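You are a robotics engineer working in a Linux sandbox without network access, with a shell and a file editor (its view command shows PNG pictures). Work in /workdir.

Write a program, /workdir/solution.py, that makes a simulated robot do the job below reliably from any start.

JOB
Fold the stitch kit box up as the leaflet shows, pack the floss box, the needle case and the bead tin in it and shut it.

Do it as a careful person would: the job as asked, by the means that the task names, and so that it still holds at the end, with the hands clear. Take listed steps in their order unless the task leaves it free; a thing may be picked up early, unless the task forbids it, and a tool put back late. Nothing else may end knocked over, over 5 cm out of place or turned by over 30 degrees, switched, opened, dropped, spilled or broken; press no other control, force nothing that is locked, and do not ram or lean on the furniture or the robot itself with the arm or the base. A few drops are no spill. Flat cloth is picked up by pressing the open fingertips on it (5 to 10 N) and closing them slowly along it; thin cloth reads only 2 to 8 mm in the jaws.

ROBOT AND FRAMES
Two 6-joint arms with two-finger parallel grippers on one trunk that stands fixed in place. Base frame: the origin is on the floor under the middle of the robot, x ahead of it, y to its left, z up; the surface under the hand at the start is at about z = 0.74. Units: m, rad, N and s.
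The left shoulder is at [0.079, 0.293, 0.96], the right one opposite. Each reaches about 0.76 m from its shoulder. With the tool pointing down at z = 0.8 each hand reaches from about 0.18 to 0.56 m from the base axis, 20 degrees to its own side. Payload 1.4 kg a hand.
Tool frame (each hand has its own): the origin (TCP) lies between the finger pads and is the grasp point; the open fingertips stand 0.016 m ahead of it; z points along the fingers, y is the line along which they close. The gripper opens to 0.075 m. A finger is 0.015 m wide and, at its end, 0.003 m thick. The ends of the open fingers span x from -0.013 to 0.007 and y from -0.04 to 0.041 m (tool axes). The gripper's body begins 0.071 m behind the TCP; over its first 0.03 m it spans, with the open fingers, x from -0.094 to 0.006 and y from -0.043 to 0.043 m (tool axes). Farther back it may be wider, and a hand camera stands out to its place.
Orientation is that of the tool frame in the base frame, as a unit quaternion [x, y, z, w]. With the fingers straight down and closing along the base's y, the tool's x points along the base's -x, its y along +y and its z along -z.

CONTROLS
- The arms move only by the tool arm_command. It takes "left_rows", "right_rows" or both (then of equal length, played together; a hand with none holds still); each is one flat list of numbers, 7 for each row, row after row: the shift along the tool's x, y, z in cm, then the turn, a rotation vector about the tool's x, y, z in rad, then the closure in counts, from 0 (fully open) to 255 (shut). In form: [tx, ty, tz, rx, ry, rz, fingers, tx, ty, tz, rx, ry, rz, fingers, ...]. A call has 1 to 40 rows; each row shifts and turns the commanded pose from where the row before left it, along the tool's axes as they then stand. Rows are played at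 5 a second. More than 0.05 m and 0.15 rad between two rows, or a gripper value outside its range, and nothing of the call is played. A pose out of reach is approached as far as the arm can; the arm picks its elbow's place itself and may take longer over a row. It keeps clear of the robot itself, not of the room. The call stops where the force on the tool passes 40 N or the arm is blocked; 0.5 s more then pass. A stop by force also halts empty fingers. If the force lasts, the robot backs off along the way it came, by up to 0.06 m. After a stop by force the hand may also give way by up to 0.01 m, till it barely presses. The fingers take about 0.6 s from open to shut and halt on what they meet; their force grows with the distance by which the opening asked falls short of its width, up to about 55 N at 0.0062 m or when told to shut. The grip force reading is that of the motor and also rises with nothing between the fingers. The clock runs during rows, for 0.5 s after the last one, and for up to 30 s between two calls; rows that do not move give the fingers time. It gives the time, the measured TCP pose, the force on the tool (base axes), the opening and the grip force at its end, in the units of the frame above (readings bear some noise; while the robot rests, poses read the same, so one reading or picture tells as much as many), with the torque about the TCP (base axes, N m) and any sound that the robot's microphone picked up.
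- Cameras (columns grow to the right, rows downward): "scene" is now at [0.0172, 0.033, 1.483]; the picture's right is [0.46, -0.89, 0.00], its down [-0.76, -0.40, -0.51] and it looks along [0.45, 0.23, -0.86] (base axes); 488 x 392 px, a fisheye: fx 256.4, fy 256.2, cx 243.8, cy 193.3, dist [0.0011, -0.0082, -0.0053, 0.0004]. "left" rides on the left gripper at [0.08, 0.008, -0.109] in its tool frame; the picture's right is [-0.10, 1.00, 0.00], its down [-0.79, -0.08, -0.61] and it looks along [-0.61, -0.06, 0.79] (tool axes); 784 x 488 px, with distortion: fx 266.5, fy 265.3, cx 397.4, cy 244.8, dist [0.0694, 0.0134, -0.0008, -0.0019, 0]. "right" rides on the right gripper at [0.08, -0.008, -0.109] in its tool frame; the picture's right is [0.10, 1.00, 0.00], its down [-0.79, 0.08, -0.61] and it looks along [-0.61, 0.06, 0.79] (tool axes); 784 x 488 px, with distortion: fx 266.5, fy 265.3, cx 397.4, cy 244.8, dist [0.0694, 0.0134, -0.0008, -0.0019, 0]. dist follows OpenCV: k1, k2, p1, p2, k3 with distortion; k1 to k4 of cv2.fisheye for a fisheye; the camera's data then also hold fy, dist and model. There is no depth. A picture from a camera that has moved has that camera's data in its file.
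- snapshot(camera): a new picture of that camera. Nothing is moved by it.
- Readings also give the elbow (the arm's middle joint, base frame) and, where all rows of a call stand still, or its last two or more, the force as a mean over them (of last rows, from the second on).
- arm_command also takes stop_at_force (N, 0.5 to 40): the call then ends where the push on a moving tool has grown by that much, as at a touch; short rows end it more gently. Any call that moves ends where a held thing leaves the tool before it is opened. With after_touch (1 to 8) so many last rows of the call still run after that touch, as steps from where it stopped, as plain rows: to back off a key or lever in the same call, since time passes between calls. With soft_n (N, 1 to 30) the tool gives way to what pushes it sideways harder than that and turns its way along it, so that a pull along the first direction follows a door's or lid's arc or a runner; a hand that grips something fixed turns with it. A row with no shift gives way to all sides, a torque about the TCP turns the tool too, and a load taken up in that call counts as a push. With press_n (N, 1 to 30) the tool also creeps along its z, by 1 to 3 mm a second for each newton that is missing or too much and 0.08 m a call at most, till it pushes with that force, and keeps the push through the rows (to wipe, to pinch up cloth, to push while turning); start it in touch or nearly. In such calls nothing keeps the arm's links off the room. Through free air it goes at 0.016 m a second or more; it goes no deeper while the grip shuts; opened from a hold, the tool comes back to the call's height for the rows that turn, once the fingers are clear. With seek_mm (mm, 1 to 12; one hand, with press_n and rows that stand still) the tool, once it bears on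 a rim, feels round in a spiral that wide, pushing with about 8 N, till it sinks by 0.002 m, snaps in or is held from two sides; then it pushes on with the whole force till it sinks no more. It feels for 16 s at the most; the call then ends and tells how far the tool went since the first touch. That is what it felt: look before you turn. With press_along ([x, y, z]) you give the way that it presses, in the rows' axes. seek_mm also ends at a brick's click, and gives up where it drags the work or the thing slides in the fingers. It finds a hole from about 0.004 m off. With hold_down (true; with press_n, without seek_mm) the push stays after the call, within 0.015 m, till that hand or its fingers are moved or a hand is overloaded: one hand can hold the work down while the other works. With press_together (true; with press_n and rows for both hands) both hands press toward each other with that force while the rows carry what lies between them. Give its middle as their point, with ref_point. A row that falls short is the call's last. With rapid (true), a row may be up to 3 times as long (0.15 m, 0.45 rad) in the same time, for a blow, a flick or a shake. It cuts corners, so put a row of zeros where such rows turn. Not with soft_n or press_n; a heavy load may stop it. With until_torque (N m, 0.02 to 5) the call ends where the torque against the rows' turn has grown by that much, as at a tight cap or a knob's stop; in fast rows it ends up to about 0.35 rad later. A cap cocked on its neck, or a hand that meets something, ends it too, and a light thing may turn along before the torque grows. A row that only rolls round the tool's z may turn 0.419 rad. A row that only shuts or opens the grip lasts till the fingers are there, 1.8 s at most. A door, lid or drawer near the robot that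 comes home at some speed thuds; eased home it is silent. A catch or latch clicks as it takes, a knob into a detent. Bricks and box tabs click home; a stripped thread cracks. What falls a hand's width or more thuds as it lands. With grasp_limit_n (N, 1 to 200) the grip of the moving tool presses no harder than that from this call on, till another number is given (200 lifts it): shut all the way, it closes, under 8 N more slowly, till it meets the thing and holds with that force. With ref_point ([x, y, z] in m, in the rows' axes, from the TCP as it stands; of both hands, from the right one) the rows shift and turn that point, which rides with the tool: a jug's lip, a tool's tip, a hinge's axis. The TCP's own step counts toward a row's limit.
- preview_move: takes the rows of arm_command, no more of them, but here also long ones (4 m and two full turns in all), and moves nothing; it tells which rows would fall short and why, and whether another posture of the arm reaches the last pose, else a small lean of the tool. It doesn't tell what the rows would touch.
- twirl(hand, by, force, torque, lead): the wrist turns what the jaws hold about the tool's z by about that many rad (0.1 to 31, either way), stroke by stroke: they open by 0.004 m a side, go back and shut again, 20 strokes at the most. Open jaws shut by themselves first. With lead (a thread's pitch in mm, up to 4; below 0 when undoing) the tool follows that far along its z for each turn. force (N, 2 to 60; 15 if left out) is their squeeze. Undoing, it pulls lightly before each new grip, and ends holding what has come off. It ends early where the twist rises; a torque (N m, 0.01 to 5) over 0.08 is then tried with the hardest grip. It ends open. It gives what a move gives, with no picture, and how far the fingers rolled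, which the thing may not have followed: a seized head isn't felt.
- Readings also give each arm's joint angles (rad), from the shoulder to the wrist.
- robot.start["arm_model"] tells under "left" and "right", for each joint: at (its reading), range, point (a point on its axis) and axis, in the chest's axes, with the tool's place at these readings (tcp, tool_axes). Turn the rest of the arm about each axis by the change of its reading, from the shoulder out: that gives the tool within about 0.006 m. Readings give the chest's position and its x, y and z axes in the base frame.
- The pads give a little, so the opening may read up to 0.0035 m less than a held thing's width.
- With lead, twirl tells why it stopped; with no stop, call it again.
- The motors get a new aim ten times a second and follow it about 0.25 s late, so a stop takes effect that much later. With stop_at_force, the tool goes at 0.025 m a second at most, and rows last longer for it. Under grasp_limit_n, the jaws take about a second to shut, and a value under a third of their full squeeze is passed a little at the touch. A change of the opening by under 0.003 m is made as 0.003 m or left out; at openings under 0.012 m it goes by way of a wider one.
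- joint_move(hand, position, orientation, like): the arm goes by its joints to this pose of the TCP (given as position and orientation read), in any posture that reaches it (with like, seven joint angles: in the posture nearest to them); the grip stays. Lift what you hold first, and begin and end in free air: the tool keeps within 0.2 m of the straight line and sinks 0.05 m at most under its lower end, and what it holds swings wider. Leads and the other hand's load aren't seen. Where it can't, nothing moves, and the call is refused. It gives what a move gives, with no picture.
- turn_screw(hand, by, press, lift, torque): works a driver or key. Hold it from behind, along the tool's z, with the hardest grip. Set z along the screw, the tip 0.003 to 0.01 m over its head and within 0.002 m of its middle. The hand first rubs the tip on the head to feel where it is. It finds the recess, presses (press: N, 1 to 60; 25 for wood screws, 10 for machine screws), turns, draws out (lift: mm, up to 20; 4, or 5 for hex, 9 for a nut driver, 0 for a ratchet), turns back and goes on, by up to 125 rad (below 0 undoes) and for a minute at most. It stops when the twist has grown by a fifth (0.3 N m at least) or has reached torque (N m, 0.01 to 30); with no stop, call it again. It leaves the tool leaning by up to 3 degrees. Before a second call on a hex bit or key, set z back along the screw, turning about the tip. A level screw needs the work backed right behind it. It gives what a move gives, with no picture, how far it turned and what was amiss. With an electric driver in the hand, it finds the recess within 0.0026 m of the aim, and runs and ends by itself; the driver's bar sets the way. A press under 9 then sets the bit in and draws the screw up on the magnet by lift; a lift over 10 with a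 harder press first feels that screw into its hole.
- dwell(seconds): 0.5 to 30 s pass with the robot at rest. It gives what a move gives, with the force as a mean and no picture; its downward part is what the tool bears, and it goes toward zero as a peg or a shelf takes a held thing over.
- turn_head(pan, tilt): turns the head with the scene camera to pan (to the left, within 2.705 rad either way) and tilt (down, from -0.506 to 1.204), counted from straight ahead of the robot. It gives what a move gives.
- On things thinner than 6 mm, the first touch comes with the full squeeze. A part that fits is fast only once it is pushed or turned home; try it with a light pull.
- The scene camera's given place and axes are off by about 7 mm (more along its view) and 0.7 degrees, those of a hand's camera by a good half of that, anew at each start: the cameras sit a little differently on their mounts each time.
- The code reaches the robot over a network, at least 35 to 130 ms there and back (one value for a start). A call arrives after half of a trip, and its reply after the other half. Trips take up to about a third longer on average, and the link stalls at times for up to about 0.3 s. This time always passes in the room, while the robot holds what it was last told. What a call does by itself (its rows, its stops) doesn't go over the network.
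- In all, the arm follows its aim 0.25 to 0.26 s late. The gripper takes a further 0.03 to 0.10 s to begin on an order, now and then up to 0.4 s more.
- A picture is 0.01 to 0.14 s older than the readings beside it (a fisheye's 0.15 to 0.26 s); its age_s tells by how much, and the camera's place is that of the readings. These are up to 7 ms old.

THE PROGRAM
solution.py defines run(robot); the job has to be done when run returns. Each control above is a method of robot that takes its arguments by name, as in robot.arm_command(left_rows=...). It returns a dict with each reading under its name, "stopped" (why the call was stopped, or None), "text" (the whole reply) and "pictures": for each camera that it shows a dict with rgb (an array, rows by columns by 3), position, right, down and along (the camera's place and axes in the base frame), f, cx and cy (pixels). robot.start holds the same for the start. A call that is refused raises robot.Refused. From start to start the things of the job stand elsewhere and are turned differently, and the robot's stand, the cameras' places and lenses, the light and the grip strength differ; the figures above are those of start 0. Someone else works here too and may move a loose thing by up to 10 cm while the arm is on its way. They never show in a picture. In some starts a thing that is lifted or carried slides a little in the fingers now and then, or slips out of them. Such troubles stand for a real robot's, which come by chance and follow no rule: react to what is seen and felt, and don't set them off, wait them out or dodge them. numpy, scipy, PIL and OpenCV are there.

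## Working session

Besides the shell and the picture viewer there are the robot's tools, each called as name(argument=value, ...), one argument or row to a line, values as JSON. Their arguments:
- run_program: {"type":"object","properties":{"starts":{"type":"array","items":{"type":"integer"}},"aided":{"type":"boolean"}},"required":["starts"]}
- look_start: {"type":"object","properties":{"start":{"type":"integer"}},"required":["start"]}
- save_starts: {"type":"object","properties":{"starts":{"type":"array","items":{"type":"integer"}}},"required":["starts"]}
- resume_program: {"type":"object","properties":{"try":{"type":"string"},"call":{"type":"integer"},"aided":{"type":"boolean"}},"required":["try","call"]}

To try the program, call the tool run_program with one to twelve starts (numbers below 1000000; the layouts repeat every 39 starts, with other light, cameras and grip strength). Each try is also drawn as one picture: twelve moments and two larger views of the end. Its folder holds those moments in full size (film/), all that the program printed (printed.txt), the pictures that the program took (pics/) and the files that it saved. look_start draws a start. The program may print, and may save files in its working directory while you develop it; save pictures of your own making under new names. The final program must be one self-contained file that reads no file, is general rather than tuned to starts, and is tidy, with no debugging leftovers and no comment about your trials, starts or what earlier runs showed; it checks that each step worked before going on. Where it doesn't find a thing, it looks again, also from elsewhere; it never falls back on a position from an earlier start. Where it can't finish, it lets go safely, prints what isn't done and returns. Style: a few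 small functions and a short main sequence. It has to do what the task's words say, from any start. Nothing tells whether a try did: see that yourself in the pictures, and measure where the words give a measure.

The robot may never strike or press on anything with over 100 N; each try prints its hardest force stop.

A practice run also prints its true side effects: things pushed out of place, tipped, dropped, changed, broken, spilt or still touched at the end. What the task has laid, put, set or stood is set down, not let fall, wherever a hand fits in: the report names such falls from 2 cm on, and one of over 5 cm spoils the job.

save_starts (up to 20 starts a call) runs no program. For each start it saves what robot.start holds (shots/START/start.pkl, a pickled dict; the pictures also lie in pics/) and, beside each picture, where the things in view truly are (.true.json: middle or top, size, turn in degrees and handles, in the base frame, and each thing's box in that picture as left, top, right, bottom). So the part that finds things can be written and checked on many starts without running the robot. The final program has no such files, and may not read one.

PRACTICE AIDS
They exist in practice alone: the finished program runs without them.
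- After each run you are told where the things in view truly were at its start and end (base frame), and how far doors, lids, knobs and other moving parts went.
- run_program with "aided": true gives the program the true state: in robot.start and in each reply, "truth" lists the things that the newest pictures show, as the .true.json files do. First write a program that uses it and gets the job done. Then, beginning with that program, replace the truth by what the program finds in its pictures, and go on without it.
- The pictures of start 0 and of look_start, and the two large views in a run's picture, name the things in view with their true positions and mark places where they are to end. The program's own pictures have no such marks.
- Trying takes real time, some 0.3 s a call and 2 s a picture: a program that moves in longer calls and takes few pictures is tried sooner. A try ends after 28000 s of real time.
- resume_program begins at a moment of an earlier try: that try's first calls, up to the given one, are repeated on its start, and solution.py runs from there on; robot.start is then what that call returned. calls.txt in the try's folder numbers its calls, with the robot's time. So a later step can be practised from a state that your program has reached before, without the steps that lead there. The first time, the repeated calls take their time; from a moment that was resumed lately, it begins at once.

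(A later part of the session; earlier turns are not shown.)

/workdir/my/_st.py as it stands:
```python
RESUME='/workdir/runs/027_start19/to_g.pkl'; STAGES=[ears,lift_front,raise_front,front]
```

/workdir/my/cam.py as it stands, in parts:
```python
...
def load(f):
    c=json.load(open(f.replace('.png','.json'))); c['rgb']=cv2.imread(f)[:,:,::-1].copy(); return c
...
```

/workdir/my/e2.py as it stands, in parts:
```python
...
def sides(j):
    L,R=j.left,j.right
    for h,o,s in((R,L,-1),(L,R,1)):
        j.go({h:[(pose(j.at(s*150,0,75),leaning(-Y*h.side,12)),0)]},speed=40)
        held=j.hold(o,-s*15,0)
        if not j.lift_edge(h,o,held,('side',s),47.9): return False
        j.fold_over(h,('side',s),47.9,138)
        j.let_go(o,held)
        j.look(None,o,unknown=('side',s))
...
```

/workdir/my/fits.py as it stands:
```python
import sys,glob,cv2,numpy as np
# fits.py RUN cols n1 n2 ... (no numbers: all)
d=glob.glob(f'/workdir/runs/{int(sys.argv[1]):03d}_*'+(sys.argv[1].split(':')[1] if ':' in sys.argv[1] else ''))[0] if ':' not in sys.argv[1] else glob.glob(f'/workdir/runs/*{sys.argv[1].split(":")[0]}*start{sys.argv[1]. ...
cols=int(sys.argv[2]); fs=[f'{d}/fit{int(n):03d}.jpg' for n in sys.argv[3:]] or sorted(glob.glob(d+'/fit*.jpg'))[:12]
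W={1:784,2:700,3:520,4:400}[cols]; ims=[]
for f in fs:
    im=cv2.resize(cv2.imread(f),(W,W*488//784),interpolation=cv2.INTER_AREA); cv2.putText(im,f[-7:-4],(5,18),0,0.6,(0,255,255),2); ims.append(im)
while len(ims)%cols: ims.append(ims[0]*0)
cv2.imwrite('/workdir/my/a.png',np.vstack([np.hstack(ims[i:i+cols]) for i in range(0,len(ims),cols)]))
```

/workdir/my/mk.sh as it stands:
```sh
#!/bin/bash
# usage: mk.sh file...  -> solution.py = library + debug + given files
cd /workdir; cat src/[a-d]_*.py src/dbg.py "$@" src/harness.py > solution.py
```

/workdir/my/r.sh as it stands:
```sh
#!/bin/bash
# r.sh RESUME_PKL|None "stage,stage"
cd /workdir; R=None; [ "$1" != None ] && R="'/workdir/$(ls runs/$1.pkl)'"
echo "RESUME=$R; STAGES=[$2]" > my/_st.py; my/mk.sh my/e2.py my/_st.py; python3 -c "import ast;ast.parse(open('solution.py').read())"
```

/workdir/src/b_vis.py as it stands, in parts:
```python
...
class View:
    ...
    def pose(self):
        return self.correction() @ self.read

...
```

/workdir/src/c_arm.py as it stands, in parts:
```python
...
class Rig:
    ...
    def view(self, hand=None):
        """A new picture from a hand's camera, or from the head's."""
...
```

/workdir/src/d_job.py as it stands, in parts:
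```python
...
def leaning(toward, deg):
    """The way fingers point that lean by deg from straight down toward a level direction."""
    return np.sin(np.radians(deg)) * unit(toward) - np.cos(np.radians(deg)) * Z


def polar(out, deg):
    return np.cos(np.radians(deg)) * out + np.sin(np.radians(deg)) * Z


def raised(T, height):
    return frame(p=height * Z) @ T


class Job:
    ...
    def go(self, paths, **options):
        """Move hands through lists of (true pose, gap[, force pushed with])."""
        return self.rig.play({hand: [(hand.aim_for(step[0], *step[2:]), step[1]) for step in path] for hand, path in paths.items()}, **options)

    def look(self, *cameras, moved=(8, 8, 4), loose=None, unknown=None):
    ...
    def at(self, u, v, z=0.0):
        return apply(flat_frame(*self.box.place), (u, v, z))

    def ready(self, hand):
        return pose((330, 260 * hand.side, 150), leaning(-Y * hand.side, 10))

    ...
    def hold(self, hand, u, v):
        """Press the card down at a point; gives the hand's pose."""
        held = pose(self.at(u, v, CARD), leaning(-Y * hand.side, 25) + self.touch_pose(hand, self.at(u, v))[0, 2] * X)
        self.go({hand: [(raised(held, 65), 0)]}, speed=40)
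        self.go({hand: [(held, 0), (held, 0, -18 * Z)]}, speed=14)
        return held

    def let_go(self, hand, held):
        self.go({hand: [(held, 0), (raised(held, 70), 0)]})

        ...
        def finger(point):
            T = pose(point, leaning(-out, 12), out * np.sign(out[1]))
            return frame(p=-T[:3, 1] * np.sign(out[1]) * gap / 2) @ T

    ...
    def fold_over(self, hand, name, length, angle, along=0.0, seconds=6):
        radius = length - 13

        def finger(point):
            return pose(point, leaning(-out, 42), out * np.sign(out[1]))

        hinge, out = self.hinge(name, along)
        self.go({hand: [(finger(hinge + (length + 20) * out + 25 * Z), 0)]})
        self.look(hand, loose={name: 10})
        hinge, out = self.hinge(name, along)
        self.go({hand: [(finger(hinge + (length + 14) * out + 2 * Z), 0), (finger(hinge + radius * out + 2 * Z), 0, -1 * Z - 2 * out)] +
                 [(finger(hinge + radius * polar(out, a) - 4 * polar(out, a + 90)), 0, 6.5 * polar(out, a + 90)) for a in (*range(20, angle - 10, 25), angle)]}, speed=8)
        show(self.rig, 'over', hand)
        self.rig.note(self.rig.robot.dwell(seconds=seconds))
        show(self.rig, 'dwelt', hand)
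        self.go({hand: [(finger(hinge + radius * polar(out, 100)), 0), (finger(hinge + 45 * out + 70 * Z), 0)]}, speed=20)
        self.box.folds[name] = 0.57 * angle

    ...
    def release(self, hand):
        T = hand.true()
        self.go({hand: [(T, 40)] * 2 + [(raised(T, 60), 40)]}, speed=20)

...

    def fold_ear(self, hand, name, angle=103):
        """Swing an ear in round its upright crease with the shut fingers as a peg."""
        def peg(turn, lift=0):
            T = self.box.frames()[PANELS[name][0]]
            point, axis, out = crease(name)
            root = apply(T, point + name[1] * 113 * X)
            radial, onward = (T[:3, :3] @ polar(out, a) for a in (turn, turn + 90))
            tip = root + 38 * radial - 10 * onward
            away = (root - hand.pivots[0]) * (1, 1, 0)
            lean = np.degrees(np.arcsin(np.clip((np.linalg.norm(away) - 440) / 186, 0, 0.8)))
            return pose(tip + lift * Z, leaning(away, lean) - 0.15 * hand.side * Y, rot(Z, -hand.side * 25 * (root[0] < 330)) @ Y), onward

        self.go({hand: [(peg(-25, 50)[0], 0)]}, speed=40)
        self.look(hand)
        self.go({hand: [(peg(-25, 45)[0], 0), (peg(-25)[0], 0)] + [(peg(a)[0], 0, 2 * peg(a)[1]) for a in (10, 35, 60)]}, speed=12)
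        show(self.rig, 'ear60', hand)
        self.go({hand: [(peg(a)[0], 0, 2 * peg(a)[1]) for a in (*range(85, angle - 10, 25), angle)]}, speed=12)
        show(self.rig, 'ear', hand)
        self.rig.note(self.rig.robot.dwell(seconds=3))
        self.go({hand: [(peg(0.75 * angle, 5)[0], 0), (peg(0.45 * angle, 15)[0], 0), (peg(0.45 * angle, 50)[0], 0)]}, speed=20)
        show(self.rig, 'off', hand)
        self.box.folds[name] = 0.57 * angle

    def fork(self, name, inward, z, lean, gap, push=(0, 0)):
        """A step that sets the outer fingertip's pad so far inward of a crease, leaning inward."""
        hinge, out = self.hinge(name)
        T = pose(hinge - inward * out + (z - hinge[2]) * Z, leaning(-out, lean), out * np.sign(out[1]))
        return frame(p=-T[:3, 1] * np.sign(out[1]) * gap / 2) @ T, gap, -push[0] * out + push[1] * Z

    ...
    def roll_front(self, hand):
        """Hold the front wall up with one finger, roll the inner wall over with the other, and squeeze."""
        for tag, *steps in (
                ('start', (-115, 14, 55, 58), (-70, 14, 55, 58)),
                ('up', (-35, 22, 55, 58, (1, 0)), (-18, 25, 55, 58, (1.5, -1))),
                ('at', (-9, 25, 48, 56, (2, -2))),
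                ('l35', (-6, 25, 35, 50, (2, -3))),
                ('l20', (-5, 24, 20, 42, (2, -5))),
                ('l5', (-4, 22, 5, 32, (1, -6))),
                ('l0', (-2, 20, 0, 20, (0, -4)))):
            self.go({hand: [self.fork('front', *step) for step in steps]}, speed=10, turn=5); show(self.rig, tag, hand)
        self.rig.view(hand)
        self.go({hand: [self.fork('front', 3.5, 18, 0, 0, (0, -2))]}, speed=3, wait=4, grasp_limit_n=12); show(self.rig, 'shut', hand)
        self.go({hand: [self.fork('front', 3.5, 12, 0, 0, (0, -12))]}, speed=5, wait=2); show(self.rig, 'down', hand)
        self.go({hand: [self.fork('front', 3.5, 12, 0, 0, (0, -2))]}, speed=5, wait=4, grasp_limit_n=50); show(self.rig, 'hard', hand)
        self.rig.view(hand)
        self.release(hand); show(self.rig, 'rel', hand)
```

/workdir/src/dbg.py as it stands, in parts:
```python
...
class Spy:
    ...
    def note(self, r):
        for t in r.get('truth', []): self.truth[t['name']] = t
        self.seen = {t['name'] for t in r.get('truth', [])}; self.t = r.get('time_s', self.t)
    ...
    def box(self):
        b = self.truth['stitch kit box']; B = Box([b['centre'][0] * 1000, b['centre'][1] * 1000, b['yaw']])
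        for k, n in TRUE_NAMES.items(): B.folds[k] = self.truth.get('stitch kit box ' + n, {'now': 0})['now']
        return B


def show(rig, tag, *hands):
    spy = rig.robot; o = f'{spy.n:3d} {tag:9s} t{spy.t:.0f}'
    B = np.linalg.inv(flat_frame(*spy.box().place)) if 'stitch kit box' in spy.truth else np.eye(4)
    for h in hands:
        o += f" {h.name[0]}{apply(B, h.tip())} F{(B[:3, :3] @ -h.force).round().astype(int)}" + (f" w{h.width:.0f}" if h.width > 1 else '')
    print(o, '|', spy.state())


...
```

```bash
cd /workdir; grep -hE "(LS|RS)1[3-9][0-9]" runs/0[01]*/printed.txt runs/02[0-6]*/printed.txt runs/02[0-6]*/log.txt 2>/dev/null | cut -c1-210 | head -30; grep -lE "(LS|RS)1[4-9][0-9]" runs/*/printed.txt runs/*/log.txt
```

```text
in         t=208 r:tip[376.2 124.9  27.2] e[18.2  4.4  2.5] F[-6.2 -5.6  1.7] w0 | box [429. 138.   1.] 14 t0 LS134 RBE1
in         t=214 r:tip[380.2 124.7  25.5] e[ 23.9   6.6 -10.9] F[-10.6  -9.3   7.5] w0 | box [429. 138.   1.] 14 t0 LS139 LFE-8 LBE-8 RBE1
in         t=221 r:tip[384.  126.3  23.9] e[ 20.3   5.1 -29.2] F[-12.2 -10.   12.3] w0 | box [429. 137.   1.] 14 t0 LS144 LFE-20 LBE-20 RBE1
in         t=228 r:tip[385.9 126.5  21.1] e[ 14.2   2.4 -46. ] F[-10.6  -4.9  15.1] w0 | box [429. 137.   1.] 14 t0 LS149 LFE-35 LBE-35 RBE1
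in         t=236 r:tip[389.4 126.6  15.2] e[ 10.7   2.5 -40.1] F[-8.9 -4.6 13.4] w0 | box [430. 137.   1.] 14 t0 LS160 LFE-72 LBE-72 RBE1
dwell20    t=256 | box [430. 137.   1.] 14 t0 LS160 LFE-77 LBE-77 RBE1
 68 dwelt     t101 l[58.4  2.2 30.9] F[-1 -1 -4] | box[378.   1.   1.] 90 t0 LS74 RS130
runs/021_start27/printed.txt
```

```bash
cd /workdir; grep -ihE "sound|crack|tear|torn|heard" runs/021*/printed.txt | head -3; grep -E "over|dwelt|#####" runs/027_start19/log.txt | head; python3 - <<'E'
s=open('src/d_job.py').read()
s=s.replace("def fold_ear(self, hand, name, angle=103)","def fold_ear(self, hand, name, angle=138)")
s=s.replace("peg(-25,","peg(-45,").replace("(peg(-25)[0], 0)","(peg(-45)[0], 0)").replace("for a in (10, 35, 60)]","for a in (-15, 10, 35, 60)]")
i=s.index("        show(self.rig, 'over', hand)"); k=s.index("        self.rig.note(self.rig.robot.dwell(seconds=seconds))")
s=s[:i]+'''        for extra in (4, 7, 10, 13, 16):
            tip = hand.tip() - hinge
            reached = np.degrees(np.arctan2(tip[2], tip @ out) + 4 / radius)
            show(self.rig, f'over {reached:.0f}', hand)
            if reached > angle - 2:
                break
            self.go({hand: [(finger(hinge + radius * polar(out, angle) - 4 * polar(out, angle + 90)), 0, (6.5 + extra) * polar(out, angle + 90))]}, speed=4)
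'''+s[k:]
open('src/d_job.py','w').write(s)
E
sed -i 's/47.9,138)/47.9,150)/' my/e2.py; my/r.sh '027*/begin' sides,to_g,ears,lift_front,raise_front,front
```

```text
##### begin call 18 t21 True box[379.   2.   1.] 90 t0
 29 over      t45 r[-59.7   2.1  29.6] F[ 2 -2 -5] | box[379.   2.   1.] 90 t0 LS132
 30 dwelt     t52 r[-59.6   2.   29.5] F[ 2 -1 -4] | box[379.   2.   1.] 90 t0 LS132
 45 over      t80 l[55.3  4.9 28.7] F[-1 -2 -4] | box[378.   2.   1.] 90 t0 LS77 RS134
 46 dwelt     t86 l[55.1  5.  28.8] F[-2 -2 -4] | box[378.   2.   1.] 90 t0 LS77 RS134
##### sides call 50 t90 None box[378.   2.   2.] 90 t0 LS77 RS78
##### to_g call 58 t105 None box[389.  59.   2.] 0 t0 LS76 RS78
 64 dwelt     t121 r[-77.7 -50.3  34.9] F[ 2  3 -2] | box[390.  59.   1.] 1 t0 LS117 LFE1 RS78
 69 dwelt     t133 r[ 80.7 -43.1  46.6] F[ 0  1 -2] | box[390.  59.   1.] 1 t0 IW1 LS77 LFE1 RS78
##### ears call 73 t136 None box[390.  59.   1.] 1 t0 IW1 LS77 LFE1 RS78Traceback (most recent call last):
  File "<string>", line 1, in <module>
    import ast;ast.parse(open('solution.py').read())
               ~~~~~~~~~^^^^^^^^^^^^^^^^^^^^^^^^^^^^
    return compile(source, filename, mode, flags,
                   _feature_version=feature_version, optimize=optimize)
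  File "<unknown>", line 815
    RESUME='/workdir/runs/027_start19/begin.pkl
           ^
SyntaxError: unterminated string literal (detected at line 815)
```

```bash
cd /workdir; sed -i 's/reached = np.degrees(np.arctan2(tip\[2\], tip @ out) + 4 \/ radius)/reached = np.degrees(np.arctan2(tip[2], tip @ out)) - 3/' src/d_job.py; my/r.sh '027_start19/begin' sides,to_g,ears,lift_front,raise_front,front; sed -n 17,19p runs/027_start19/calls.txt
```

```text
17 20.8 s arm_command
18 20.9 s snapshot
19 22.5 s arm_command
```

resume_program(
  try="027_start19",
  call=18,
  aided=true,
)

```text
start 19: the program ran to its end; ended at 204 s after 99 calls; force stops 0; side effects: none; picture: runs/035_start19/film.png
truly, at the start (base frame, m): stitch kit box middle [0.433, 0.048, 0.741], turned -1.0 degrees; floss box middle [0.342, -0.232, 0.75], turned 161.0 degrees; stitch kit box inside top [0.433, 0.05, 0.743], turned -1.0 degrees; needle case middle [0.529, -0.203, 0.748], turned -123.0 degrees; bead tin middle [0.316, -0.334, 0.749], turned -19.0 degrees; stitch kit box left side middle [0.322, 0.049, 0.741], turned to 0.0 degrees (shut 90.0, open 0.0); stitch kit box left front ear middle [0.321, -0.049, 0.741], turned to -0.0 degrees (shut 90.0, open 0.0); stitch kit box left back ear middle [0.323, 0.144, 0.741], turned to 0.0 degrees (shut 90.0, open 0.0); stitch kit box front wall middle [0.432, -0.048, 0.741], turned to -0.0 degrees (shut 90.0, open 0.0); stitch kit box wall top middle [0.432, -0.075, 0.741], turned to -0.0 degrees (shut 90.0, open 0.0); stitch kit box back wall middle [0.434, 0.144, 0.741], turned to -0.0 degrees (shut 90.0, open 0.0); stitch kit box inner wall middle [0.432, -0.102, 0.741], turned to 0.0 degrees (shut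 90.0, open 0.0); stitch kit box left lid wing middle [0.334, 0.238, 0.741], turned to 0.0 degrees (shut 90.0, open 0.0); stitch kit box lid middle [0.435, 0.234, 0.741], turned to 0.0 degrees (shut 90.0, open 0.0); stitch kit box right side middle [0.544, 0.047, 0.741], turned to 0.0 degrees (shut 90.0, open 0.0); stitch kit box right front ear middle [0.543, -0.051, 0.741], turned to -0.0 degrees (shut 90.0, open 0.0)
truly, at the end (base frame, m): stitch kit box middle [0.387, 0.062, 0.741], turned -1.0 degrees; floss box middle [0.342, -0.232, 0.75], turned 161.0 degrees; stitch kit box inside top [0.387, 0.063, 0.743], turned -1.0 degrees; needle case middle [0.529, -0.203, 0.748], turned -123.0 degrees; bead tin middle [0.316, -0.334, 0.749], turned -19.0 degrees; stitch kit box inner wall middle [0.386, -0.019, 0.8], turned to 35.3 degrees (shut 90.0, open 0.0); stitch kit box wall top middle [0.386, -0.039, 0.782], turned to 56.4 degrees (shut 90.0, open 0.0); stitch kit box front wall middle [0.386, -0.025, 0.76], turned to 51.3 degrees (shut 90.0, open 0.0); stitch kit box left front ear middle [0.329, -0.007, 0.765], turned to 87.6 degrees (shut 90.0, open 0.0); stitch kit box right front ear middle [0.444, -0.008, 0.765], turned to 87.6 degrees (shut 90.0, open 0.0); stitch kit box left side middle [0.301, 0.063, 0.766], turned to 90.4 degrees (shut 90.0, open 0.0); stitch kit box right side middle [0.474, 0.061, 0.766], turned to 90.3 degrees (shut 90.0, open 0.0); stitch kit box back wall middle [0.388, 0.157, 0.742], turned to 0.0 degrees (shut 90.0, open 0.0); stitch kit box right back ear middle [0.492, 0.149, 0.766], turned to -39.5 degrees (shut 90.0, open 0.0); stitch kit box left back ear middle [0.287, 0.153, 0.766], turned to -33.6 degrees (shut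 90.0, open 0.0); stitch kit box lid middle [0.389, 0.248, 0.742], turned to 0.1 degrees (shut 90.0, open 0.0)
truly, parts that move: stitch kit box left side turns from 90 (shut) to 0 (open) degrees: 0 at the start, 0 to 157.9 on the way, 90.4 at the end; stitch kit box left front ear turns from 90 (shut) to 0 (open) degrees: -0 at the start, -68.5 to 146.4 on the way, 87.6 at the end; stitch kit box left back ear turns from 90 (shut) to 0 (open) degrees: 0 at the start, -68.5 to 0.2 on the way, -33.6 at the end; stitch kit box front wall turns from 90 (shut) to 0 (open) degrees: -0 at the start, -0 to 90.7 on the way, 51.3 at the end; stitch kit box wall top turns from 90 (shut) to 0 (open) degrees: -0 at the start, -0 to 98.3 on the way, 56.4 at the end; stitch kit box back wall turns from 90 (shut) to 0 (open) degrees: -0 at the start, -0.8 to 0.1 on the way, 0 at the end; stitch kit box inner wall turns from 90 (shut) to 0 (open) degrees: 0 at the start, 0 to 64.5 on the way, 35.3 at the end; stitch kit box left lid wing turns from 90 (shut) to 0 (open) degrees: 0 at the start, 0 to 0.1 on the way, 0.1 at the end
```

```bash
cd /workdir; grep -v -e look -e ' in  ' -e back runs/035_start19/log.txt
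```

```text
===== sides
 25 up        t35 r[-100.3   -1.1   43.7] F[11 -2 -7] w21 l[17.2 -0.1 -0.3] F[ -8  -1 -19] | box[378.   2.   1.] 90 t0 LS59
 29 over 136  t45 r[-57.8  -1.1  27.6] F[ 2 -2 -6] | box[378.   2.   1.] 90 t0 LS136 LFE-2 LBE-2
 30 over 141  t46 r[-56.1  -1.   25. ] F[ 2  0 -8] | box[378.   2.   1.] 90 t0 LS139 LFE-10 LBE-10
 31 over 144  t47 r[-54.4  -0.9  23.1] F[  3  -1 -11] | box[378.   2.   1.] 90 t0 LS143 LFE-17 LBE-17
 32 over 147  t48 r[-53.4  -0.8  21.3] F[  3   0 -12] | box[378.   2.   1.] 90 t0 LS145 LFE-24 LBE-24
 33 over 150  t49 r[-52.3  -0.7  19.7] F[  4   0 -14] | box[378.   2.   1.] 90 t0 LS148 LFE-31 LBE-31
 34 dwelt     t56 r[-49.2  -0.5  13.9] F[  2  -1 -10] | box[378.   2.   1.] 90 t0 LS158 LFE-68 LBE-68
 45 up        t75 l[100.4   0.7  43.1] F[-9  2 -5] w20 r[-19.7   3.8  -0.2] F[  5   0 -17] | box[378.   2.   1.] 90 t0 LS92 LFE-34 LBE-34 RS56
 49 over 137  t85 l[55.1  3.8 26.8] F[-3 -4 -7] | box[378.   2.   1.] 90 t0 LS92 LFE-34 LBE-34 RS137 RFE-5 RBE-5
 50 over 141  t86 l[53.1  3.7 24.3] F[-4 -2 -9] | box[378.   2.   1.] 90 t0 LS92 LFE-34 LBE-34 RS142 RFE-14 RBE-14
 51 over 144  t87 l[52.   4.1 22.5] F[ -5  -1 -11] | box[378.   2.   1.] 90 t0 LS92 LFE-34 LBE-34 RS144 RFE-21 RBE-21
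 52 over 147  t88 l[51.1  3.5 20.9] F[ -5  -1 -12] | box[378.   2.   1.] 90 t0 LS92 LFE-34 LBE-34 RS147 RFE-28 RBE-28
 53 over 151  t89 l[49.8  4.  18.9] F[ -7  -1 -14] | box[378.   2.   1.] 90 t0 LS92 LFE-34 LBE-34 RS150 RFE-39 RBE-39
 54 dwelt     t95 l[47.3  3.7 13.2] F[ -4   0 -12] | box[378.   2.   1.] 90 t0 LS92 LFE-34 LBE-34 RS159 RFE-73 RBE-73
##### sides call 58 t99 None box[378.   2.   1.] 90 t0 LS92 LFE-34 LBE-34 RS94 RFE-40 RBE-40
===== to_g
 62 gripped   t108 l[86.8  0.4 20.3] F[-1 -1  0] w2 | box[379.   6.   2.] 90 t0 LS92 LFE-34? LBE-34 RS90 RFE-40 RBE-40
 63 carried   t112 l[86.7 -0.2 21.3] F[ 5 -3  0] w2 | box[389.  59.   2.] 1 t1 LS92 LFE-34? LBE-34 RS91 RFE-40 RBE-40
##### to_g call 66 t113 None box[389.  59.   1.] 1 t0 LS92 LFE-34? LBE-34 RS91 RFE-40 RBE-40
===== ears
 69 gripped   t120 l[86.3 44.7 25. ] F[ 3 -1 -1] w2 | box[389.  60.   2.] 0 t0 LS92 LFE-34? LBE-34 RS90 RFE-40 RBE-40
 72 ear60     t126 r[ 56.7 -94.1  27.8] F[-7 -3  3] | box[387.  61.   2.] 0 t0 LS92 LFE-34 LBE-34? RS90 RFE62 RBE-40
 73 ear       t127 r[ 63.8 -47.8  35.1] F[3 3 0] | box[388.  62.   2.] 0 t0 LS92 LFE-34 LBE-34? RS90 RFE146 RBE-40
 75 off       t133 r[ 58.3 -99.8  74.3] F[5 2 1] | box[388.  61.   2.] 0 t0 LS92 LFE-34 LBE-34? RS90 RFE84 RBE-40
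 79 gripped   t140 l[-85.5  43.   23.3] F[1 1 0] w2 | box[385.  60.   2.] -1 t0 LS90 LFE-34 LBE-34 RS90 RFE84 RBE-40?
 82 ear60     t145 r[-60.  -88.7  35.8] F[ 6  3 -2] | box[388.  62.   2.] 0 t0 LS90 LFE74 LBE-34 RS90 RFE84 RBE-40?
 83 ear       t147 r[-61.1 -49.9  32. ] F[0 2 0] | box[388.  62.   2.] 0 t0 LS90 LFE146 LBE-34 RS90 RFE84 RBE-40?
 85 off       t152 r[ -59.2 -101.4   75.7] F[1 0 1] | box[388.  62.   2.] 0 t0 LS90 LFE83 LBE-34 RS90 RFE84 RBE-40?
##### ears call 89 t155 None box[388.  62.   2.] -1 t0 LS90 LFE83 LBE-34 RS90 RFE84 RBE-40?
===== lift_front
 95 up        t171 r[   4.1 -122.1   57. ] F[0 4 0] w20 l[-2.3 14.4  6.1] F[  3  -7 -22] | box[388.  62.   1.] -1 t0 FW8 WT58 IW14 LS90 LFE83 LBE-34 RS90 RFE84 RBE-40
##### lift_front call 96 t173 None box[388.  62.   1.] -1 t0 WT28 LS90 LFE83 LBE-34 RS90 RFE84 RBE-40
===== raise_front
 99 f70       t179 r[  2.2 -74.5  54.5] F[ 0  3 -3] | box[388.  62.   1.] -1 t0 FW86 WT34 IW2 LS87 LFE89 LBE-34 RS88 RFE89 RBE-40
##### raise_front call 100 t181 None box[388.  62.   1.] -1 t0 FW40 WT28 IW2 LS87 LFE83 LBE-34 RS88 RFE84 RBE-40
===== front
101 start     t183 r[   5.2 -128.4   40. ] F[-1  2  0] w58 | box[388.  62.   1.] -1 t0 FW48 WT31 IW2 LS87 LFE84 LBE-34 RS87 RFE84 RBE-40
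102 up        t185 r[  1.  -76.9  46.1] F[-3  1  2] w58 | box[388.  62.   1.] -1 t0 FW88 WT34 IW2 LS86 LFE89 LBE-34 RS86 RFE89 RBE-40
103 at        t186 r[  0.1 -69.4  41.8] F[ 1  5 -1] w55 | box[388.  62.   1.] -1 t0 FW91 WT53 IW7 LS86 LFE93 LBE-34 RS87 RFE92 RBE-40
104 l35       t188 r[  0.2 -59.8  40.6] F[ 1  3 -2] w49 | box[388.  62.   1.] -1 t0 FW91 WT73 IW10 LS87 LFE95 LBE-34 RS88 RFE94 RBE-40
105 l20       t189 r[  0.5 -56.8  34.1] F[-4  1 -4] w42 | box[388.  62.   1.] -1 t0 FW91 WT93 IW12 LS90 LFE94 LBE-34 RS90 RFE93 RBE-40
106 l5        t190 r[  0.7 -61.3  29.8] F[ 4  5 -8] w32 | box[388.  62.   1.] -1 t0 FW91 WT98 IW32 LS90 LFE92 LBE-34 RS90 RFE91 RBE-40
   >>107 stopped in row 2 (right hand): the held thing left the tool; the commanded pose is now the measured one
107 l0        t192 r[ -0.6 -68.2  29.7] F[0 0 0] w19 | box[388.  62.   2.] 0 t0 FW90 WT97 IW60 LS90 LFE90 LBE-34 RS90 RFE90 RBE-40
109 shut      t195 r[ -0.2 -68.1  28.8] F[-1  0 -7] w19 | box[388.  62.   1.] 0 t0 FW90 WT98 IW60 LS90 LFE90 LBE-34 RS90 RFE90 RBE-40
110 down      t197 r[ -0.8 -68.6  26.9] F[  2   2 -20] w19 | box[388.  62.   1.] 0 t0 FW90 WT98 IW60 LS90 LFE90 LBE-34 RS90 RFE90 RBE-40
111 hard      t200 r[ -0.2 -68.7  27.9] F[ 2  2 -8] w17 | box[388.  62.   1.] 0 t0 FW89 WT95 IW64 LS90 LFE90 LBE-34 RS90 RFE90 RBE-40
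113 rel       t202 r[  1.  -68.6  83.1] F[1 2 1] w40 | box[387.  62.   1.] -1 t0 FW51 WT56 IW35 LS90 LFE88 LBE-34 RS90 RFE88 RBE-40
##### front call 117 t204 None box[387.  62.   1.] -1 t0 FW51 WT56 IW35 LS90 LFE88 LBE-34 RS90 RFE88 RBE-40
```

```bash
cd /workdir; python3 - <<'E'
s=open('src/d_job.py').read()
i=s.index("                ('l5'"); k=s.index("        self.release(hand); show(self.rig, 'rel', hand)")
s=s[:i]+'''                ('l5', (-4, 20, 5, 36, (1, -7))),
                ('l0', (-3, 8, 0, 33, (0, -9)))):
            self.go({hand: [self.fork('front', *step) for step in steps]}, speed=10, turn=5) or self.go({hand: [self.fork('front', *steps[-1])]}, speed=10, turn=5); show(self.rig, tag, hand)
        self.rig.view(hand)
        for gap in (26, 20, 14, 0):
            self.go({hand: [self.fork('front', min(3.5, 6 - gap / 2) + gap / 2 - gap / 2, 9, 0, gap)]}, speed=3, wait=3, grasp_limit_n=50); show(self.rig, f'gap{gap}', hand)
        self.rig.view(hand)
        self.go({hand: [self.fork('front', -2, 9, 0, 13)]}, speed=3, wait=3); show(self.rig, f'relax', hand)
        self.go({hand: [self.fork('front', 3.5, 9, 0, 0)]}, speed=3, wait=3); show(self.rig, f'again', hand)
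'''+s[k:]
s=s.replace("min(3.5, 6 - gap / 2) + gap / 2 - gap / 2","max(-1.5, 3.5 - gap / 2)")
open('src/d_job.py','w').write(s)
E
my/r.sh '035_start19/raise_front' front
```

```text
(no output)
```

resume_program(
  try="035_start19",
  call=100,
  aided=true,
)

```text
start 19: the program ran to its end; ended at 207 s after 20 calls; force stops 0; side effects: none; picture: runs/036_start19/film.png
truly, at the start (base frame, m): stitch kit box middle [0.433, 0.048, 0.741], turned -1.0 degrees; floss box middle [0.342, -0.232, 0.75], turned 161.0 degrees; stitch kit box inside top [0.433, 0.05, 0.743], turned -1.0 degrees; needle case middle [0.529, -0.203, 0.748], turned -123.0 degrees; bead tin middle [0.316, -0.334, 0.749], turned -19.0 degrees; stitch kit box left side middle [0.322, 0.049, 0.741], turned to 0.0 degrees (shut 90.0, open 0.0); stitch kit box left front ear middle [0.321, -0.049, 0.741], turned to -0.0 degrees (shut 90.0, open 0.0); stitch kit box left back ear middle [0.323, 0.144, 0.741], turned to 0.0 degrees (shut 90.0, open 0.0); stitch kit box front wall middle [0.432, -0.048, 0.741], turned to -0.0 degrees (shut 90.0, open 0.0); stitch kit box wall top middle [0.432, -0.075, 0.741], turned to -0.0 degrees (shut 90.0, open 0.0); stitch kit box back wall middle [0.434, 0.144, 0.741], turned to -0.0 degrees (shut 90.0, open 0.0); stitch kit box inner wall middle [0.432, -0.102, 0.741], turned to 0.0 degrees (shut 90.0, open 0.0); stitch kit box left lid wing middle [0.334, 0.238, 0.741], turned to 0.0 degrees (shut 90.0, open 0.0); stitch kit box lid middle [0.435, 0.234, 0.741], turned to 0.0 degrees (shut 90.0, open 0.0); stitch kit box right side middle [0.544, 0.047, 0.741], turned to 0.0 degrees (shut 90.0, open 0.0); stitch kit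 box right front ear middle [0.543, -0.051, 0.741], turned to -0.0 degrees (shut 90.0, open 0.0)
truly, at the end (base frame, m): stitch kit box middle [0.388, 0.059, 0.741], turned -1.0 degrees; floss box middle [0.342, -0.232, 0.75], turned 161.0 degrees; stitch kit box inside top [0.388, 0.061, 0.743], turned -1.0 degrees; needle case middle [0.529, -0.203, 0.748], turned -123.0 degrees; bead tin middle [0.316, -0.334, 0.749], turned -19.0 degrees; stitch kit box wall top middle [0.388, -0.009, 0.791], turned to 69.8 degrees (shut 90.0, open 0.0); stitch kit box inner wall middle [0.388, -0.005, 0.768], turned to 108.3 degrees (shut 90.0, open 0.0); stitch kit box front wall middle [0.387, -0.012, 0.766], turned to 89.8 degrees (shut 90.0, open 0.0); stitch kit box left front ear middle [0.331, -0.008, 0.765], turned to 89.6 degrees (shut 90.0, open 0.0); stitch kit box left side middle [0.302, 0.06, 0.766], turned to 90.6 degrees (shut 90.0, open 0.0); stitch kit box right side middle [0.474, 0.059, 0.766], turned to 90.5 degrees (shut 90.0, open 0.0); stitch kit box back wall middle [0.389, 0.155, 0.742], turned to 0.0 degrees (shut 90.0, open 0.0); stitch kit box right back ear middle [0.492, 0.148, 0.766], turned to -39.4 degrees (shut 90.0, open 0.0); stitch kit box left back ear middle [0.288, 0.151, 0.766], turned to -33.5 degrees (shut 90.0, open 0.0); stitch kit box lid middle [0.39, 0.246, 0.742], turned to 0.1 degrees (shut 90.0, open 0.0); stitch kit box right lid wing middle [0.49, 0.248, 0.742], turned to 0.2 degrees (shut 90.0, open 0.0)
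truly, parts that move: stitch kit box left side turns from 90 (shut) to 0 (open) degrees: 0 at the start, 0 to 157.9 on the way, 90.6 at the end; stitch kit box left front ear turns from 90 (shut) to 0 (open) degrees: -0 at the start, -68.5 to 146.4 on the way, 89.6 at the end; stitch kit box left back ear turns from 90 (shut) to 0 (open) degrees: 0 at the start, -68.5 to 0.2 on the way, -33.5 at the end; stitch kit box front wall turns from 90 (shut) to 0 (open) degrees: -0 at the start, -0 to 90.7 on the way, 89.8 at the end; stitch kit box wall top turns from 90 (shut) to 0 (open) degrees: -0 at the start, -0 to 98.3 on the way, 69.8 at the end; stitch kit box back wall turns from 90 (shut) to 0 (open) degrees: -0 at the start, -0.8 to 0.3 on the way, 0 at the end; stitch kit box inner wall turns from 90 (shut) to 0 (open) degrees: 0 at the start, 0 to 112.7 on the way, 108.3 at the end; stitch kit box left lid wing turns from 90 (shut) to 0 (open) degrees: 0 at the start, 0 to 0.1 on the way, 0.1 at the end
```

```bash
cd /workdir; grep -v -e look -e ' in  ' -e back runs/036_start19/log.txt | sed 's/ [LR]BE-[0-9]*?*//g'
```

```text
===== front
101 start     t183 r[   5.3 -129.1   39.6] F[-2  1  1] w58 | box[388.  62.   1.] -1 t0 FW48 WT30 IW2 LS87 LFE84 RS87 RFE84
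102 up        t185 r[  0.  -77.7  45.6] F[ 5  4 -3] w58 | box[388.  62.   1.] -1 t0 FW88 WT34 IW2 LS86 LFE89 RS86 RFE89
103 at        t186 r[ -0.4 -69.6  41.2] F[ 2  6 -1] w55 | box[388.  62.   1.] -1 t0 FW91 WT54 IW7 LS86 LFE93 RS87 RFE92
104 l35       t188 r[ -0.3 -61.9  41.1] F[ 2  4 -3] w49 | box[388.  62.   1.] -1 t0 FW91 WT72 IW11 LS87 LFE95 RS87 RFE94
105 l20       t189 r[  0.6 -57.2  33.6] F[ 2  3 -4] w42 | box[388.  62.   1.] -1 t0 FW91 WT93 IW13 LS90 LFE94 RS90 RFE94
106 l5        t190 r[  1.  -60.   24.7] F[ 4  4 -6] w35 | box[388.  62.   1.] -1 t0 FW91 WT98 IW35 LS91 LFE93 RS90 RFE93
107 l0        t192 r[  1.1 -61.6   5.4] F[ 6  6 -9] w32 | box[388.  62.   1.] -1 t0 FW90 WT98 IW52 LS91 LFE92 RS91 RFE92
109 gap26     t195 r[  0.7 -63.6   6.6] F[1 2 1] w27 | box[388.  62.   1.] -1 t0 FW90 WT97 IW60 LS91 LFE90 RS91 RFE90
   >>110 stopped in row 4 (right hand): the held thing left the tool; the commanded pose is now the measured one
110 gap20     t197 r[ -1.1 -68.3   7.2] F[1 1 0] w20 | box[388.  61.   2.] 0 t0 FW89 WT71 IW95 LS91 LFE90 RS91 RFE90
111 gap14     t199 r[ -0.  -69.7   7.4] F[-3 -1  0] w15 | box[388.  62.   1.] 0 t0 FW90 WT70 IW106 LS91 LFE90 RS91 RFE90
112 gap0      t200 r[  1.  -72.4   7.6] F[-3 -3  0] w8 | box[388.  62.   2.] -1 t0 FW90 WT67 IW113 LS91 LFE90 RS90 RFE90
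114 relax     t201 r[  0.7 -69.6   8.7] F[2 3 0] w14 | box[388.  59.   2.] -1 t0 FW89 WT71 IW104 LS91 LFE90 RS90 RFE90
115 again     t203 r[  1.  -72.5   8.4] F[-1  0  0] w8 | box[388.  60.   2.] -1 t0 FW90 WT70 IW110 LS91 LFE90 RS90 RFE90
116 rel       t204 r[  1.2 -73.7  63.2] F[1 1 2] w40 | box[388.  59.   1.] -1 t0 FW90 WT70 IW108 LS91 LFE90 RS90 RFE90
##### front call 120 t206 None box[388.  59.   1.] -1 t0 FW90 WT70 IW108 LS91 LFE90 RS90 RFE90?
```

```bash
cd /workdir; python3 - <<'E'
s=open('src/d_job.py').read()
s+='''
    def seat_front(self, hand):
        """Press on the top of the double wall to push its tabs down into their slots."""
        top = pose(self.at(0, -67, 52), leaning(Y, 3), -hand.side * -X)
        self.go({hand: [(raised(top, 25), 30)]})
        self.look(hand)
        top = pose(self.at(0, -67, 52), leaning(Y, 3), -hand.side * -X)
        self.go({hand: [(raised(top, 12), 30), (top, 30)]}, speed=8); show(self.rig, 'touch', hand)
        for f in (8, 16, 24):
            self.go({hand: [(top, 30, -f * Z)]}, speed=8, wait=2); show(self.rig, f'press{f}', hand)
        self.go({hand: [(top, 30), (raised(top, 40), 30)]}); show(self.rig, 'off', hand)
'''
s=s.replace("-hand.side * -X","hand.side * X")
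open('src/d_job.py','w').write(s)
s=open('my/e2.py').read()
s+='''def seat(j):
    j.seat_front(j.right)
    j.box.folds['back ear',1]=j.box.folds['back ear',-1]=-35
def back_ears(j):
    L,R=j.left,j.right
    j.go({L:[(j.ready(L),0)]})
    held=j.hold(R,0,-15)
    for s in(1,-1): j.fold_ear(L,('back ear',s),145)
    j.let_go(R,held)
    j.look(None,L,R)
'''
open('my/e2.py','w').write(s)
E
sed -i 's/peg(-45/peg(-60/g; s/for a in (-15, 10, 35, 60)/for a in (-35, -10, 15, 40, 60)/' src/d_job.py; my/r.sh '036_start19/front' seat,back_ears
```

```text
(no output)
```

resume_program(
  try="036_start19",
  call=120,
  aided=true,
)

```text
start 19: the program ran to its end; ended at 248 s after 26 calls; force stops 0; side effects: none; picture: runs/037_start19/film.png
truly, at the start (base frame, m): stitch kit box middle [0.433, 0.048, 0.741], turned -1.0 degrees; floss box middle [0.342, -0.232, 0.75], turned 161.0 degrees; stitch kit box inside top [0.433, 0.05, 0.743], turned -1.0 degrees; needle case middle [0.529, -0.203, 0.748], turned -123.0 degrees; bead tin middle [0.316, -0.334, 0.749], turned -19.0 degrees; stitch kit box left side middle [0.322, 0.049, 0.741], turned to 0.0 degrees (shut 90.0, open 0.0); stitch kit box left front ear middle [0.321, -0.049, 0.741], turned to -0.0 degrees (shut 90.0, open 0.0); stitch kit box left back ear middle [0.323, 0.144, 0.741], turned to 0.0 degrees (shut 90.0, open 0.0); stitch kit box front wall middle [0.432, -0.048, 0.741], turned to -0.0 degrees (shut 90.0, open 0.0); stitch kit box wall top middle [0.432, -0.075, 0.741], turned to -0.0 degrees (shut 90.0, open 0.0); stitch kit box back wall middle [0.434, 0.144, 0.741], turned to -0.0 degrees (shut 90.0, open 0.0); stitch kit box inner wall middle [0.432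, -0.102, 0.741], turned to 0.0 degrees (shut 90.0, open 0.0); stitch kit box left lid wing middle [0.334, 0.238, 0.741], turned to 0.0 degrees (shut 90.0, open 0.0); stitch kit box lid middle [0.435, 0.234, 0.741], turned to 0.0 degrees (shut 90.0, open 0.0); stitch kit box right side middle [0.544, 0.047, 0.741], turned to 0.0 degrees (shut 90.0, open 0.0); stitch kit box right front ear middle [0.543, -0.051, 0.741], turned to -0.0 degrees (shut 90.0, open 0.0)
truly, at the end (base frame, m): stitch kit box middle [0.388, 0.06, 0.741], turned -1.0 degrees; floss box middle [0.342, -0.232, 0.75], turned 161.0 degrees; stitch kit box inside top [0.388, 0.061, 0.743], turned -1.0 degrees; needle case middle [0.529, -0.203, 0.748], turned -123.0 degrees; bead tin middle [0.316, -0.334, 0.749], turned -19.0 degrees; stitch kit box wall top middle [0.388, -0.009, 0.791], turned to 70.0 degrees (shut 90.0, open 0.0); stitch kit box inner wall middle [0.388, -0.004, 0.768], turned to 106.9 degrees (shut 90.0, open 0.0); stitch kit box front wall middle [0.388, -0.012, 0.766], turned to 89.6 degrees (shut 90.0, open 0.0); stitch kit box left front ear middle [0.331, -0.008, 0.765], turned to 89.6 degrees (shut 90.0, open 0.0); stitch kit box left side middle [0.302, 0.06, 0.766], turned to 90.6 degrees (shut 90.0, open 0.0); stitch kit box right side middle [0.474, 0.059, 0.766], turned to 90.5 degrees (shut 90.0, open 0.0); stitch kit box left back ear middle [0.288, 0.151, 0.766], turned to -33.5 degrees (shut 90.0, open 0.0); stitch kit box back wall middle [0.389, 0.155, 0.742], turned to 0.0 degrees (shut 90.0, open 0.0); stitch kit box right back ear middle [0.492, 0.148, 0.766], turned to -39.4 degrees (shut 90.0, open 0.0); stitch kit box lid middle [0.39, 0.246, 0.742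], turned to 0.1 degrees (shut 90.0, open 0.0); stitch kit box left lid wing middle [0.29, 0.25, 0.742], turned to 0.1 degrees (shut 90.0, open 0.0)
truly, parts that move: stitch kit box left side turns from 90 (shut) to 0 (open) degrees: 0 at the start, 0 to 90.6 on the way, 90.6 at the end; stitch kit box left front ear turns from 90 (shut) to 0 (open) degrees: -0 at the start, -0 to 95.4 on the way, 89.6 at the end; stitch kit box left back ear turns from 90 (shut) to 0 (open) degrees: 0 at the start, -33.6 to 0 on the way, -33.5 at the end; stitch kit box front wall turns from 90 (shut) to 0 (open) degrees: -0 at the start, -0 to 90.7 on the way, 89.6 at the end; stitch kit box wall top turns from 90 (shut) to 0 (open) degrees: -0 at the start, -0 to 98.3 on the way, 70 at the end; stitch kit box back wall turns from 90 (shut) to 0 (open) degrees: -0 at the start, -0 to 0.3 on the way, 0 at the end; stitch kit box inner wall turns from 90 (shut) to 0 (open) degrees: 0 at the start, 0 to 112.7 on the way, 106.9 at the end; stitch kit box left lid wing turns from 90 (shut) to 0 (open) degrees: 0 at the start, 0 to 0.1 on the way, 0.1 at the end
```

```bash
cd /workdir; cat runs/037_start19/log.txt | sed 's/ [LR]FE[0-9]*?*//g'
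```

```text
===== seat
   >>121 right hand out of reach, approached as far as the arm can: row 5 (row 5: the arm would meet the other arm; short by 0.001 m and 0.052 rad)
122 look n138 place[388.   58.5   0.3] r[-1.5 -0.3 -3.   0.4 -2.  -3.5] | box[388.  59.   1.] -1 t0 FW90 WT70 IW108 LS91 LBE-34 RS90 RBE-39
   >>123 right hand out of reach, approached as far as the arm can: row 1 (row 1: the arm would meet the other arm; short by 0.001 m and 0.122 rad)
123 touch     t210 r[  1.6 -71.6  67.6] F[-1  0  0] w30 | box[388.  59.   1.] -1 t0 FW90 WT70 IW108 LS91 LBE-34 RS90 RBE-39
   >>124 right hand out of reach, approached as far as the arm can: row 1 (row 1: the arm would meet the other arm; short by 0.005 m and 0.122 rad)
124 press8    t210 r[  1.6 -71.6  67.6] F[0 0 0] w30 | box[388.  59.   1.] -1 t0 FW90 WT70 IW108 LS91 LBE-34 RS90 RBE-39
   >>125 right hand out of reach, approached as far as the arm can: row 1 (row 1: the arm would meet the other arm; short by 0.007 m and 0.122 rad)
125 press16   t211 r[  1.6 -71.6  67.6] F[0 1 0] w30 | box[388.  59.   1.] -1 t0 FW90 WT70 IW108 LS91 LBE-34 RS90 RBE-39
   >>126 right hand out of reach, approached as far as the arm can: row 1 (row 1: the arm would meet the other arm; short by 0.007 m and 0.087 rad)
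126 press24   t212 r[  1.6 -71.6  67.6] F[-1  0  0] w30 | box[388.  59.   1.] -1 t0 FW90 WT70 IW108 LS91 LBE-34 RS90 RBE-39
   >>127 right hand out of reach, approached as far as the arm can: row 1 (row 1: the arm would meet the other arm; short by 0.002 m and 0.122 rad)
127 off       t213 r[  1.6 -71.5  67.6] F[0 0 0] w30 | box[388.  59.   1.] -1 t0 FW90 WT70 IW108 LS91 LBE-34 RS90 RBE-39
##### seat call 127 t213 None box[388.  59.   1.] -1 t0 FW90 WT70 IW108 LS91 LBE-34 RS90 RBE-39
===== back_ears
132 look n2 place[387.8  58.5   0.3] l[ 0.1 -1.8  1.4 -1.5 -1.8 -0.6] | box[388.  59.   1.] -1 t0 FW90 WT70 IW108 LS91 LBE-34 RS90 RBE-39
133 ear60     t226 l[65.  66.9 75.9] F[-3  2  0] | box[388.  59.   1.] -1 t0 FW90 WT70 IW108 LS91 LBE-34 RS90 RBE-39
134 ear       t228 l[89.4 15.6 93.2] F[ 7 -2 -1] | box[388.  59.   1.] -1 t0 FW90 WT70 IW108 LS91 LBE-34 RS90 RBE-39
136 off       t233 l[ 67.   81.7 120.5] F[4 1 1] | box[388.  59.   1.] -1 t0 FW90 WT70 IW108 LS91 LBE-34 RS90 RBE-39
138 look n172 place[388.7  60.9  -1. ] l[-0.8 -3.7 -0.3 -2.2 -3.5 -0.5] | box[388.  59.   1.] -1 t0 FW90 WT70 IW108 LS91 LBE-34 RS90 RBE-39
139 ear60     t238 l[-29.2  64.9  76.4] F[ 4 -1  0] | box[388.  59.   1.] -1 t0 FW90 WT70 IW108 LS91 LBE-34 RS90 RBE-39
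140 ear       t240 l[-51.2  17.8  83.9] F[-4  0  0] | box[388.  59.   1.] -1 t0 FW90 WT70 IW108 LS91 LBE-34 RS90 RBE-39
142 off       t246 l[-42.7  79.8 119.6] F[-4  1  1] | box[388.  59.   1.] -1 t0 FW90 WT70 IW107 LS91 LBE-34 RS90 RBE-39
146 look n593 place[387.5  56.6  -0.6] h[-0.2  1.2 -6.2  0.1 -0.   0.1] l[-0.9 -8.9  0.4 -1.5 -3.3 -0.4] r[-2.4 -1.8  0.4  0.6 -0.2 -3.6] | box[388.  60.   1.] -1 t0 FW90 WT70 IW107 LS91 LBE-34 RS90 RBE-39
##### back_ears call 146 t248 None box[388.  60.   1.] -1 t0 FW90 WT70 IW107 LS91 LBE-34 RS90 RBE-39
```

```bash
cd /workdir; python3 my/fits.py 37 2 122 132 138 144; python3 - <<'E'
import pickle,numpy as np
np.set_printoptions(precision=1,suppress=True)
for f in('036_start19/front','037_start19/seat','037_start19/back_ears'):
    d=pickle.load(open(f'/workdir/runs/{f}.pkl','rb'))
    for h in d['hands']: print(f,h['name'],h['aim'][:3,3],h['read'][:3,3],h['aim'][:3,2],h['read'][:3,2],h['joints'])
    print(d['box']['folds'])
E
```

```text
036_start19/front left [388.3  81.3  66.1] [403.5  68.1 124.4] [-0.1 -0.4 -0.9] [-0.  -0.6 -0.8] [0.3 0.6 1.6 0.8 1.  0.4]
036_start19/front right [387.6 -10.4  66.7] [387.5 -12.5  62. ] [-0. -0. -1.] [-0. -0. -1.] [0.7 0.9 1.1 1.1 1.6 0.6]
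{'front': 90, 'top': 90, 'inner': 90, 'back': 0.0, 'lid': 0.0, 'flap': 0.0, ('side', -1): 90, ('front ear', -1): 90, ('back ear', -1): 0.0, ('wing', -1): 0.0, ('side', 1): 90, ('front ear', 1): 90, ('back ear', 1): 0.0, ('wing', 1): 0.0}
037_start19/seat left [388.3  81.3  66.1] [403.8  67.8 124.7] [-0.1 -0.4 -0.9] [-0.  -0.6 -0.8] [0.3 0.6 1.6 0.8 1.  0.4]
037_start19/seat right [389.8 -12.2  70.6] [389.8 -12.2  70.6] [-0.  0. -1.] [-0.  0. -1.] [0.7 0.9 1.1 1.1 1.6 0.1]
{'front': 90, 'top': 90, 'inner': 90, 'back': 0.0, 'lid': 0.0, 'flap': 0.0, ('side', -1): 90, ('front ear', -1): 90, ('back ear', -1): -35, ('wing', -1): 0.0, ('side', 1): 90, ('front ear', 1): 90, ('back ear', 1): -35, ('wing', 1): 0.0}
037_start19/back_ears left [335.  158.7  78.2] [348.4 143.4 120.2] [-0.1 -0.1 -1. ] [-0.  -0.3 -1. ] [ 0.3  0.4  1.8  0.9  1.3 -0.1]
037_start19/back_ears right [389.6  43.8  75.8] [386.7  43.9  72.3] [ 0.1  0.4 -0.9] [ 0.1  0.4 -0.9] [0.7 0.7 1.6 0.5 1.3 0.6]
{'front': 90, 'top': 90, 'inner': 90, 'back': 0.0, 'lid': 0.0, 'flap': 0.0, ('side', -1): 90, ('front ear', -1): 90, ('back ear', -1): 82.64999999999999, ('wing', -1): 0.0, ('side', 1): 90, ('front ear', 1): 90, ('back ear', 1): 82.64999999999999, ('wing', 1): 0.0}
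```

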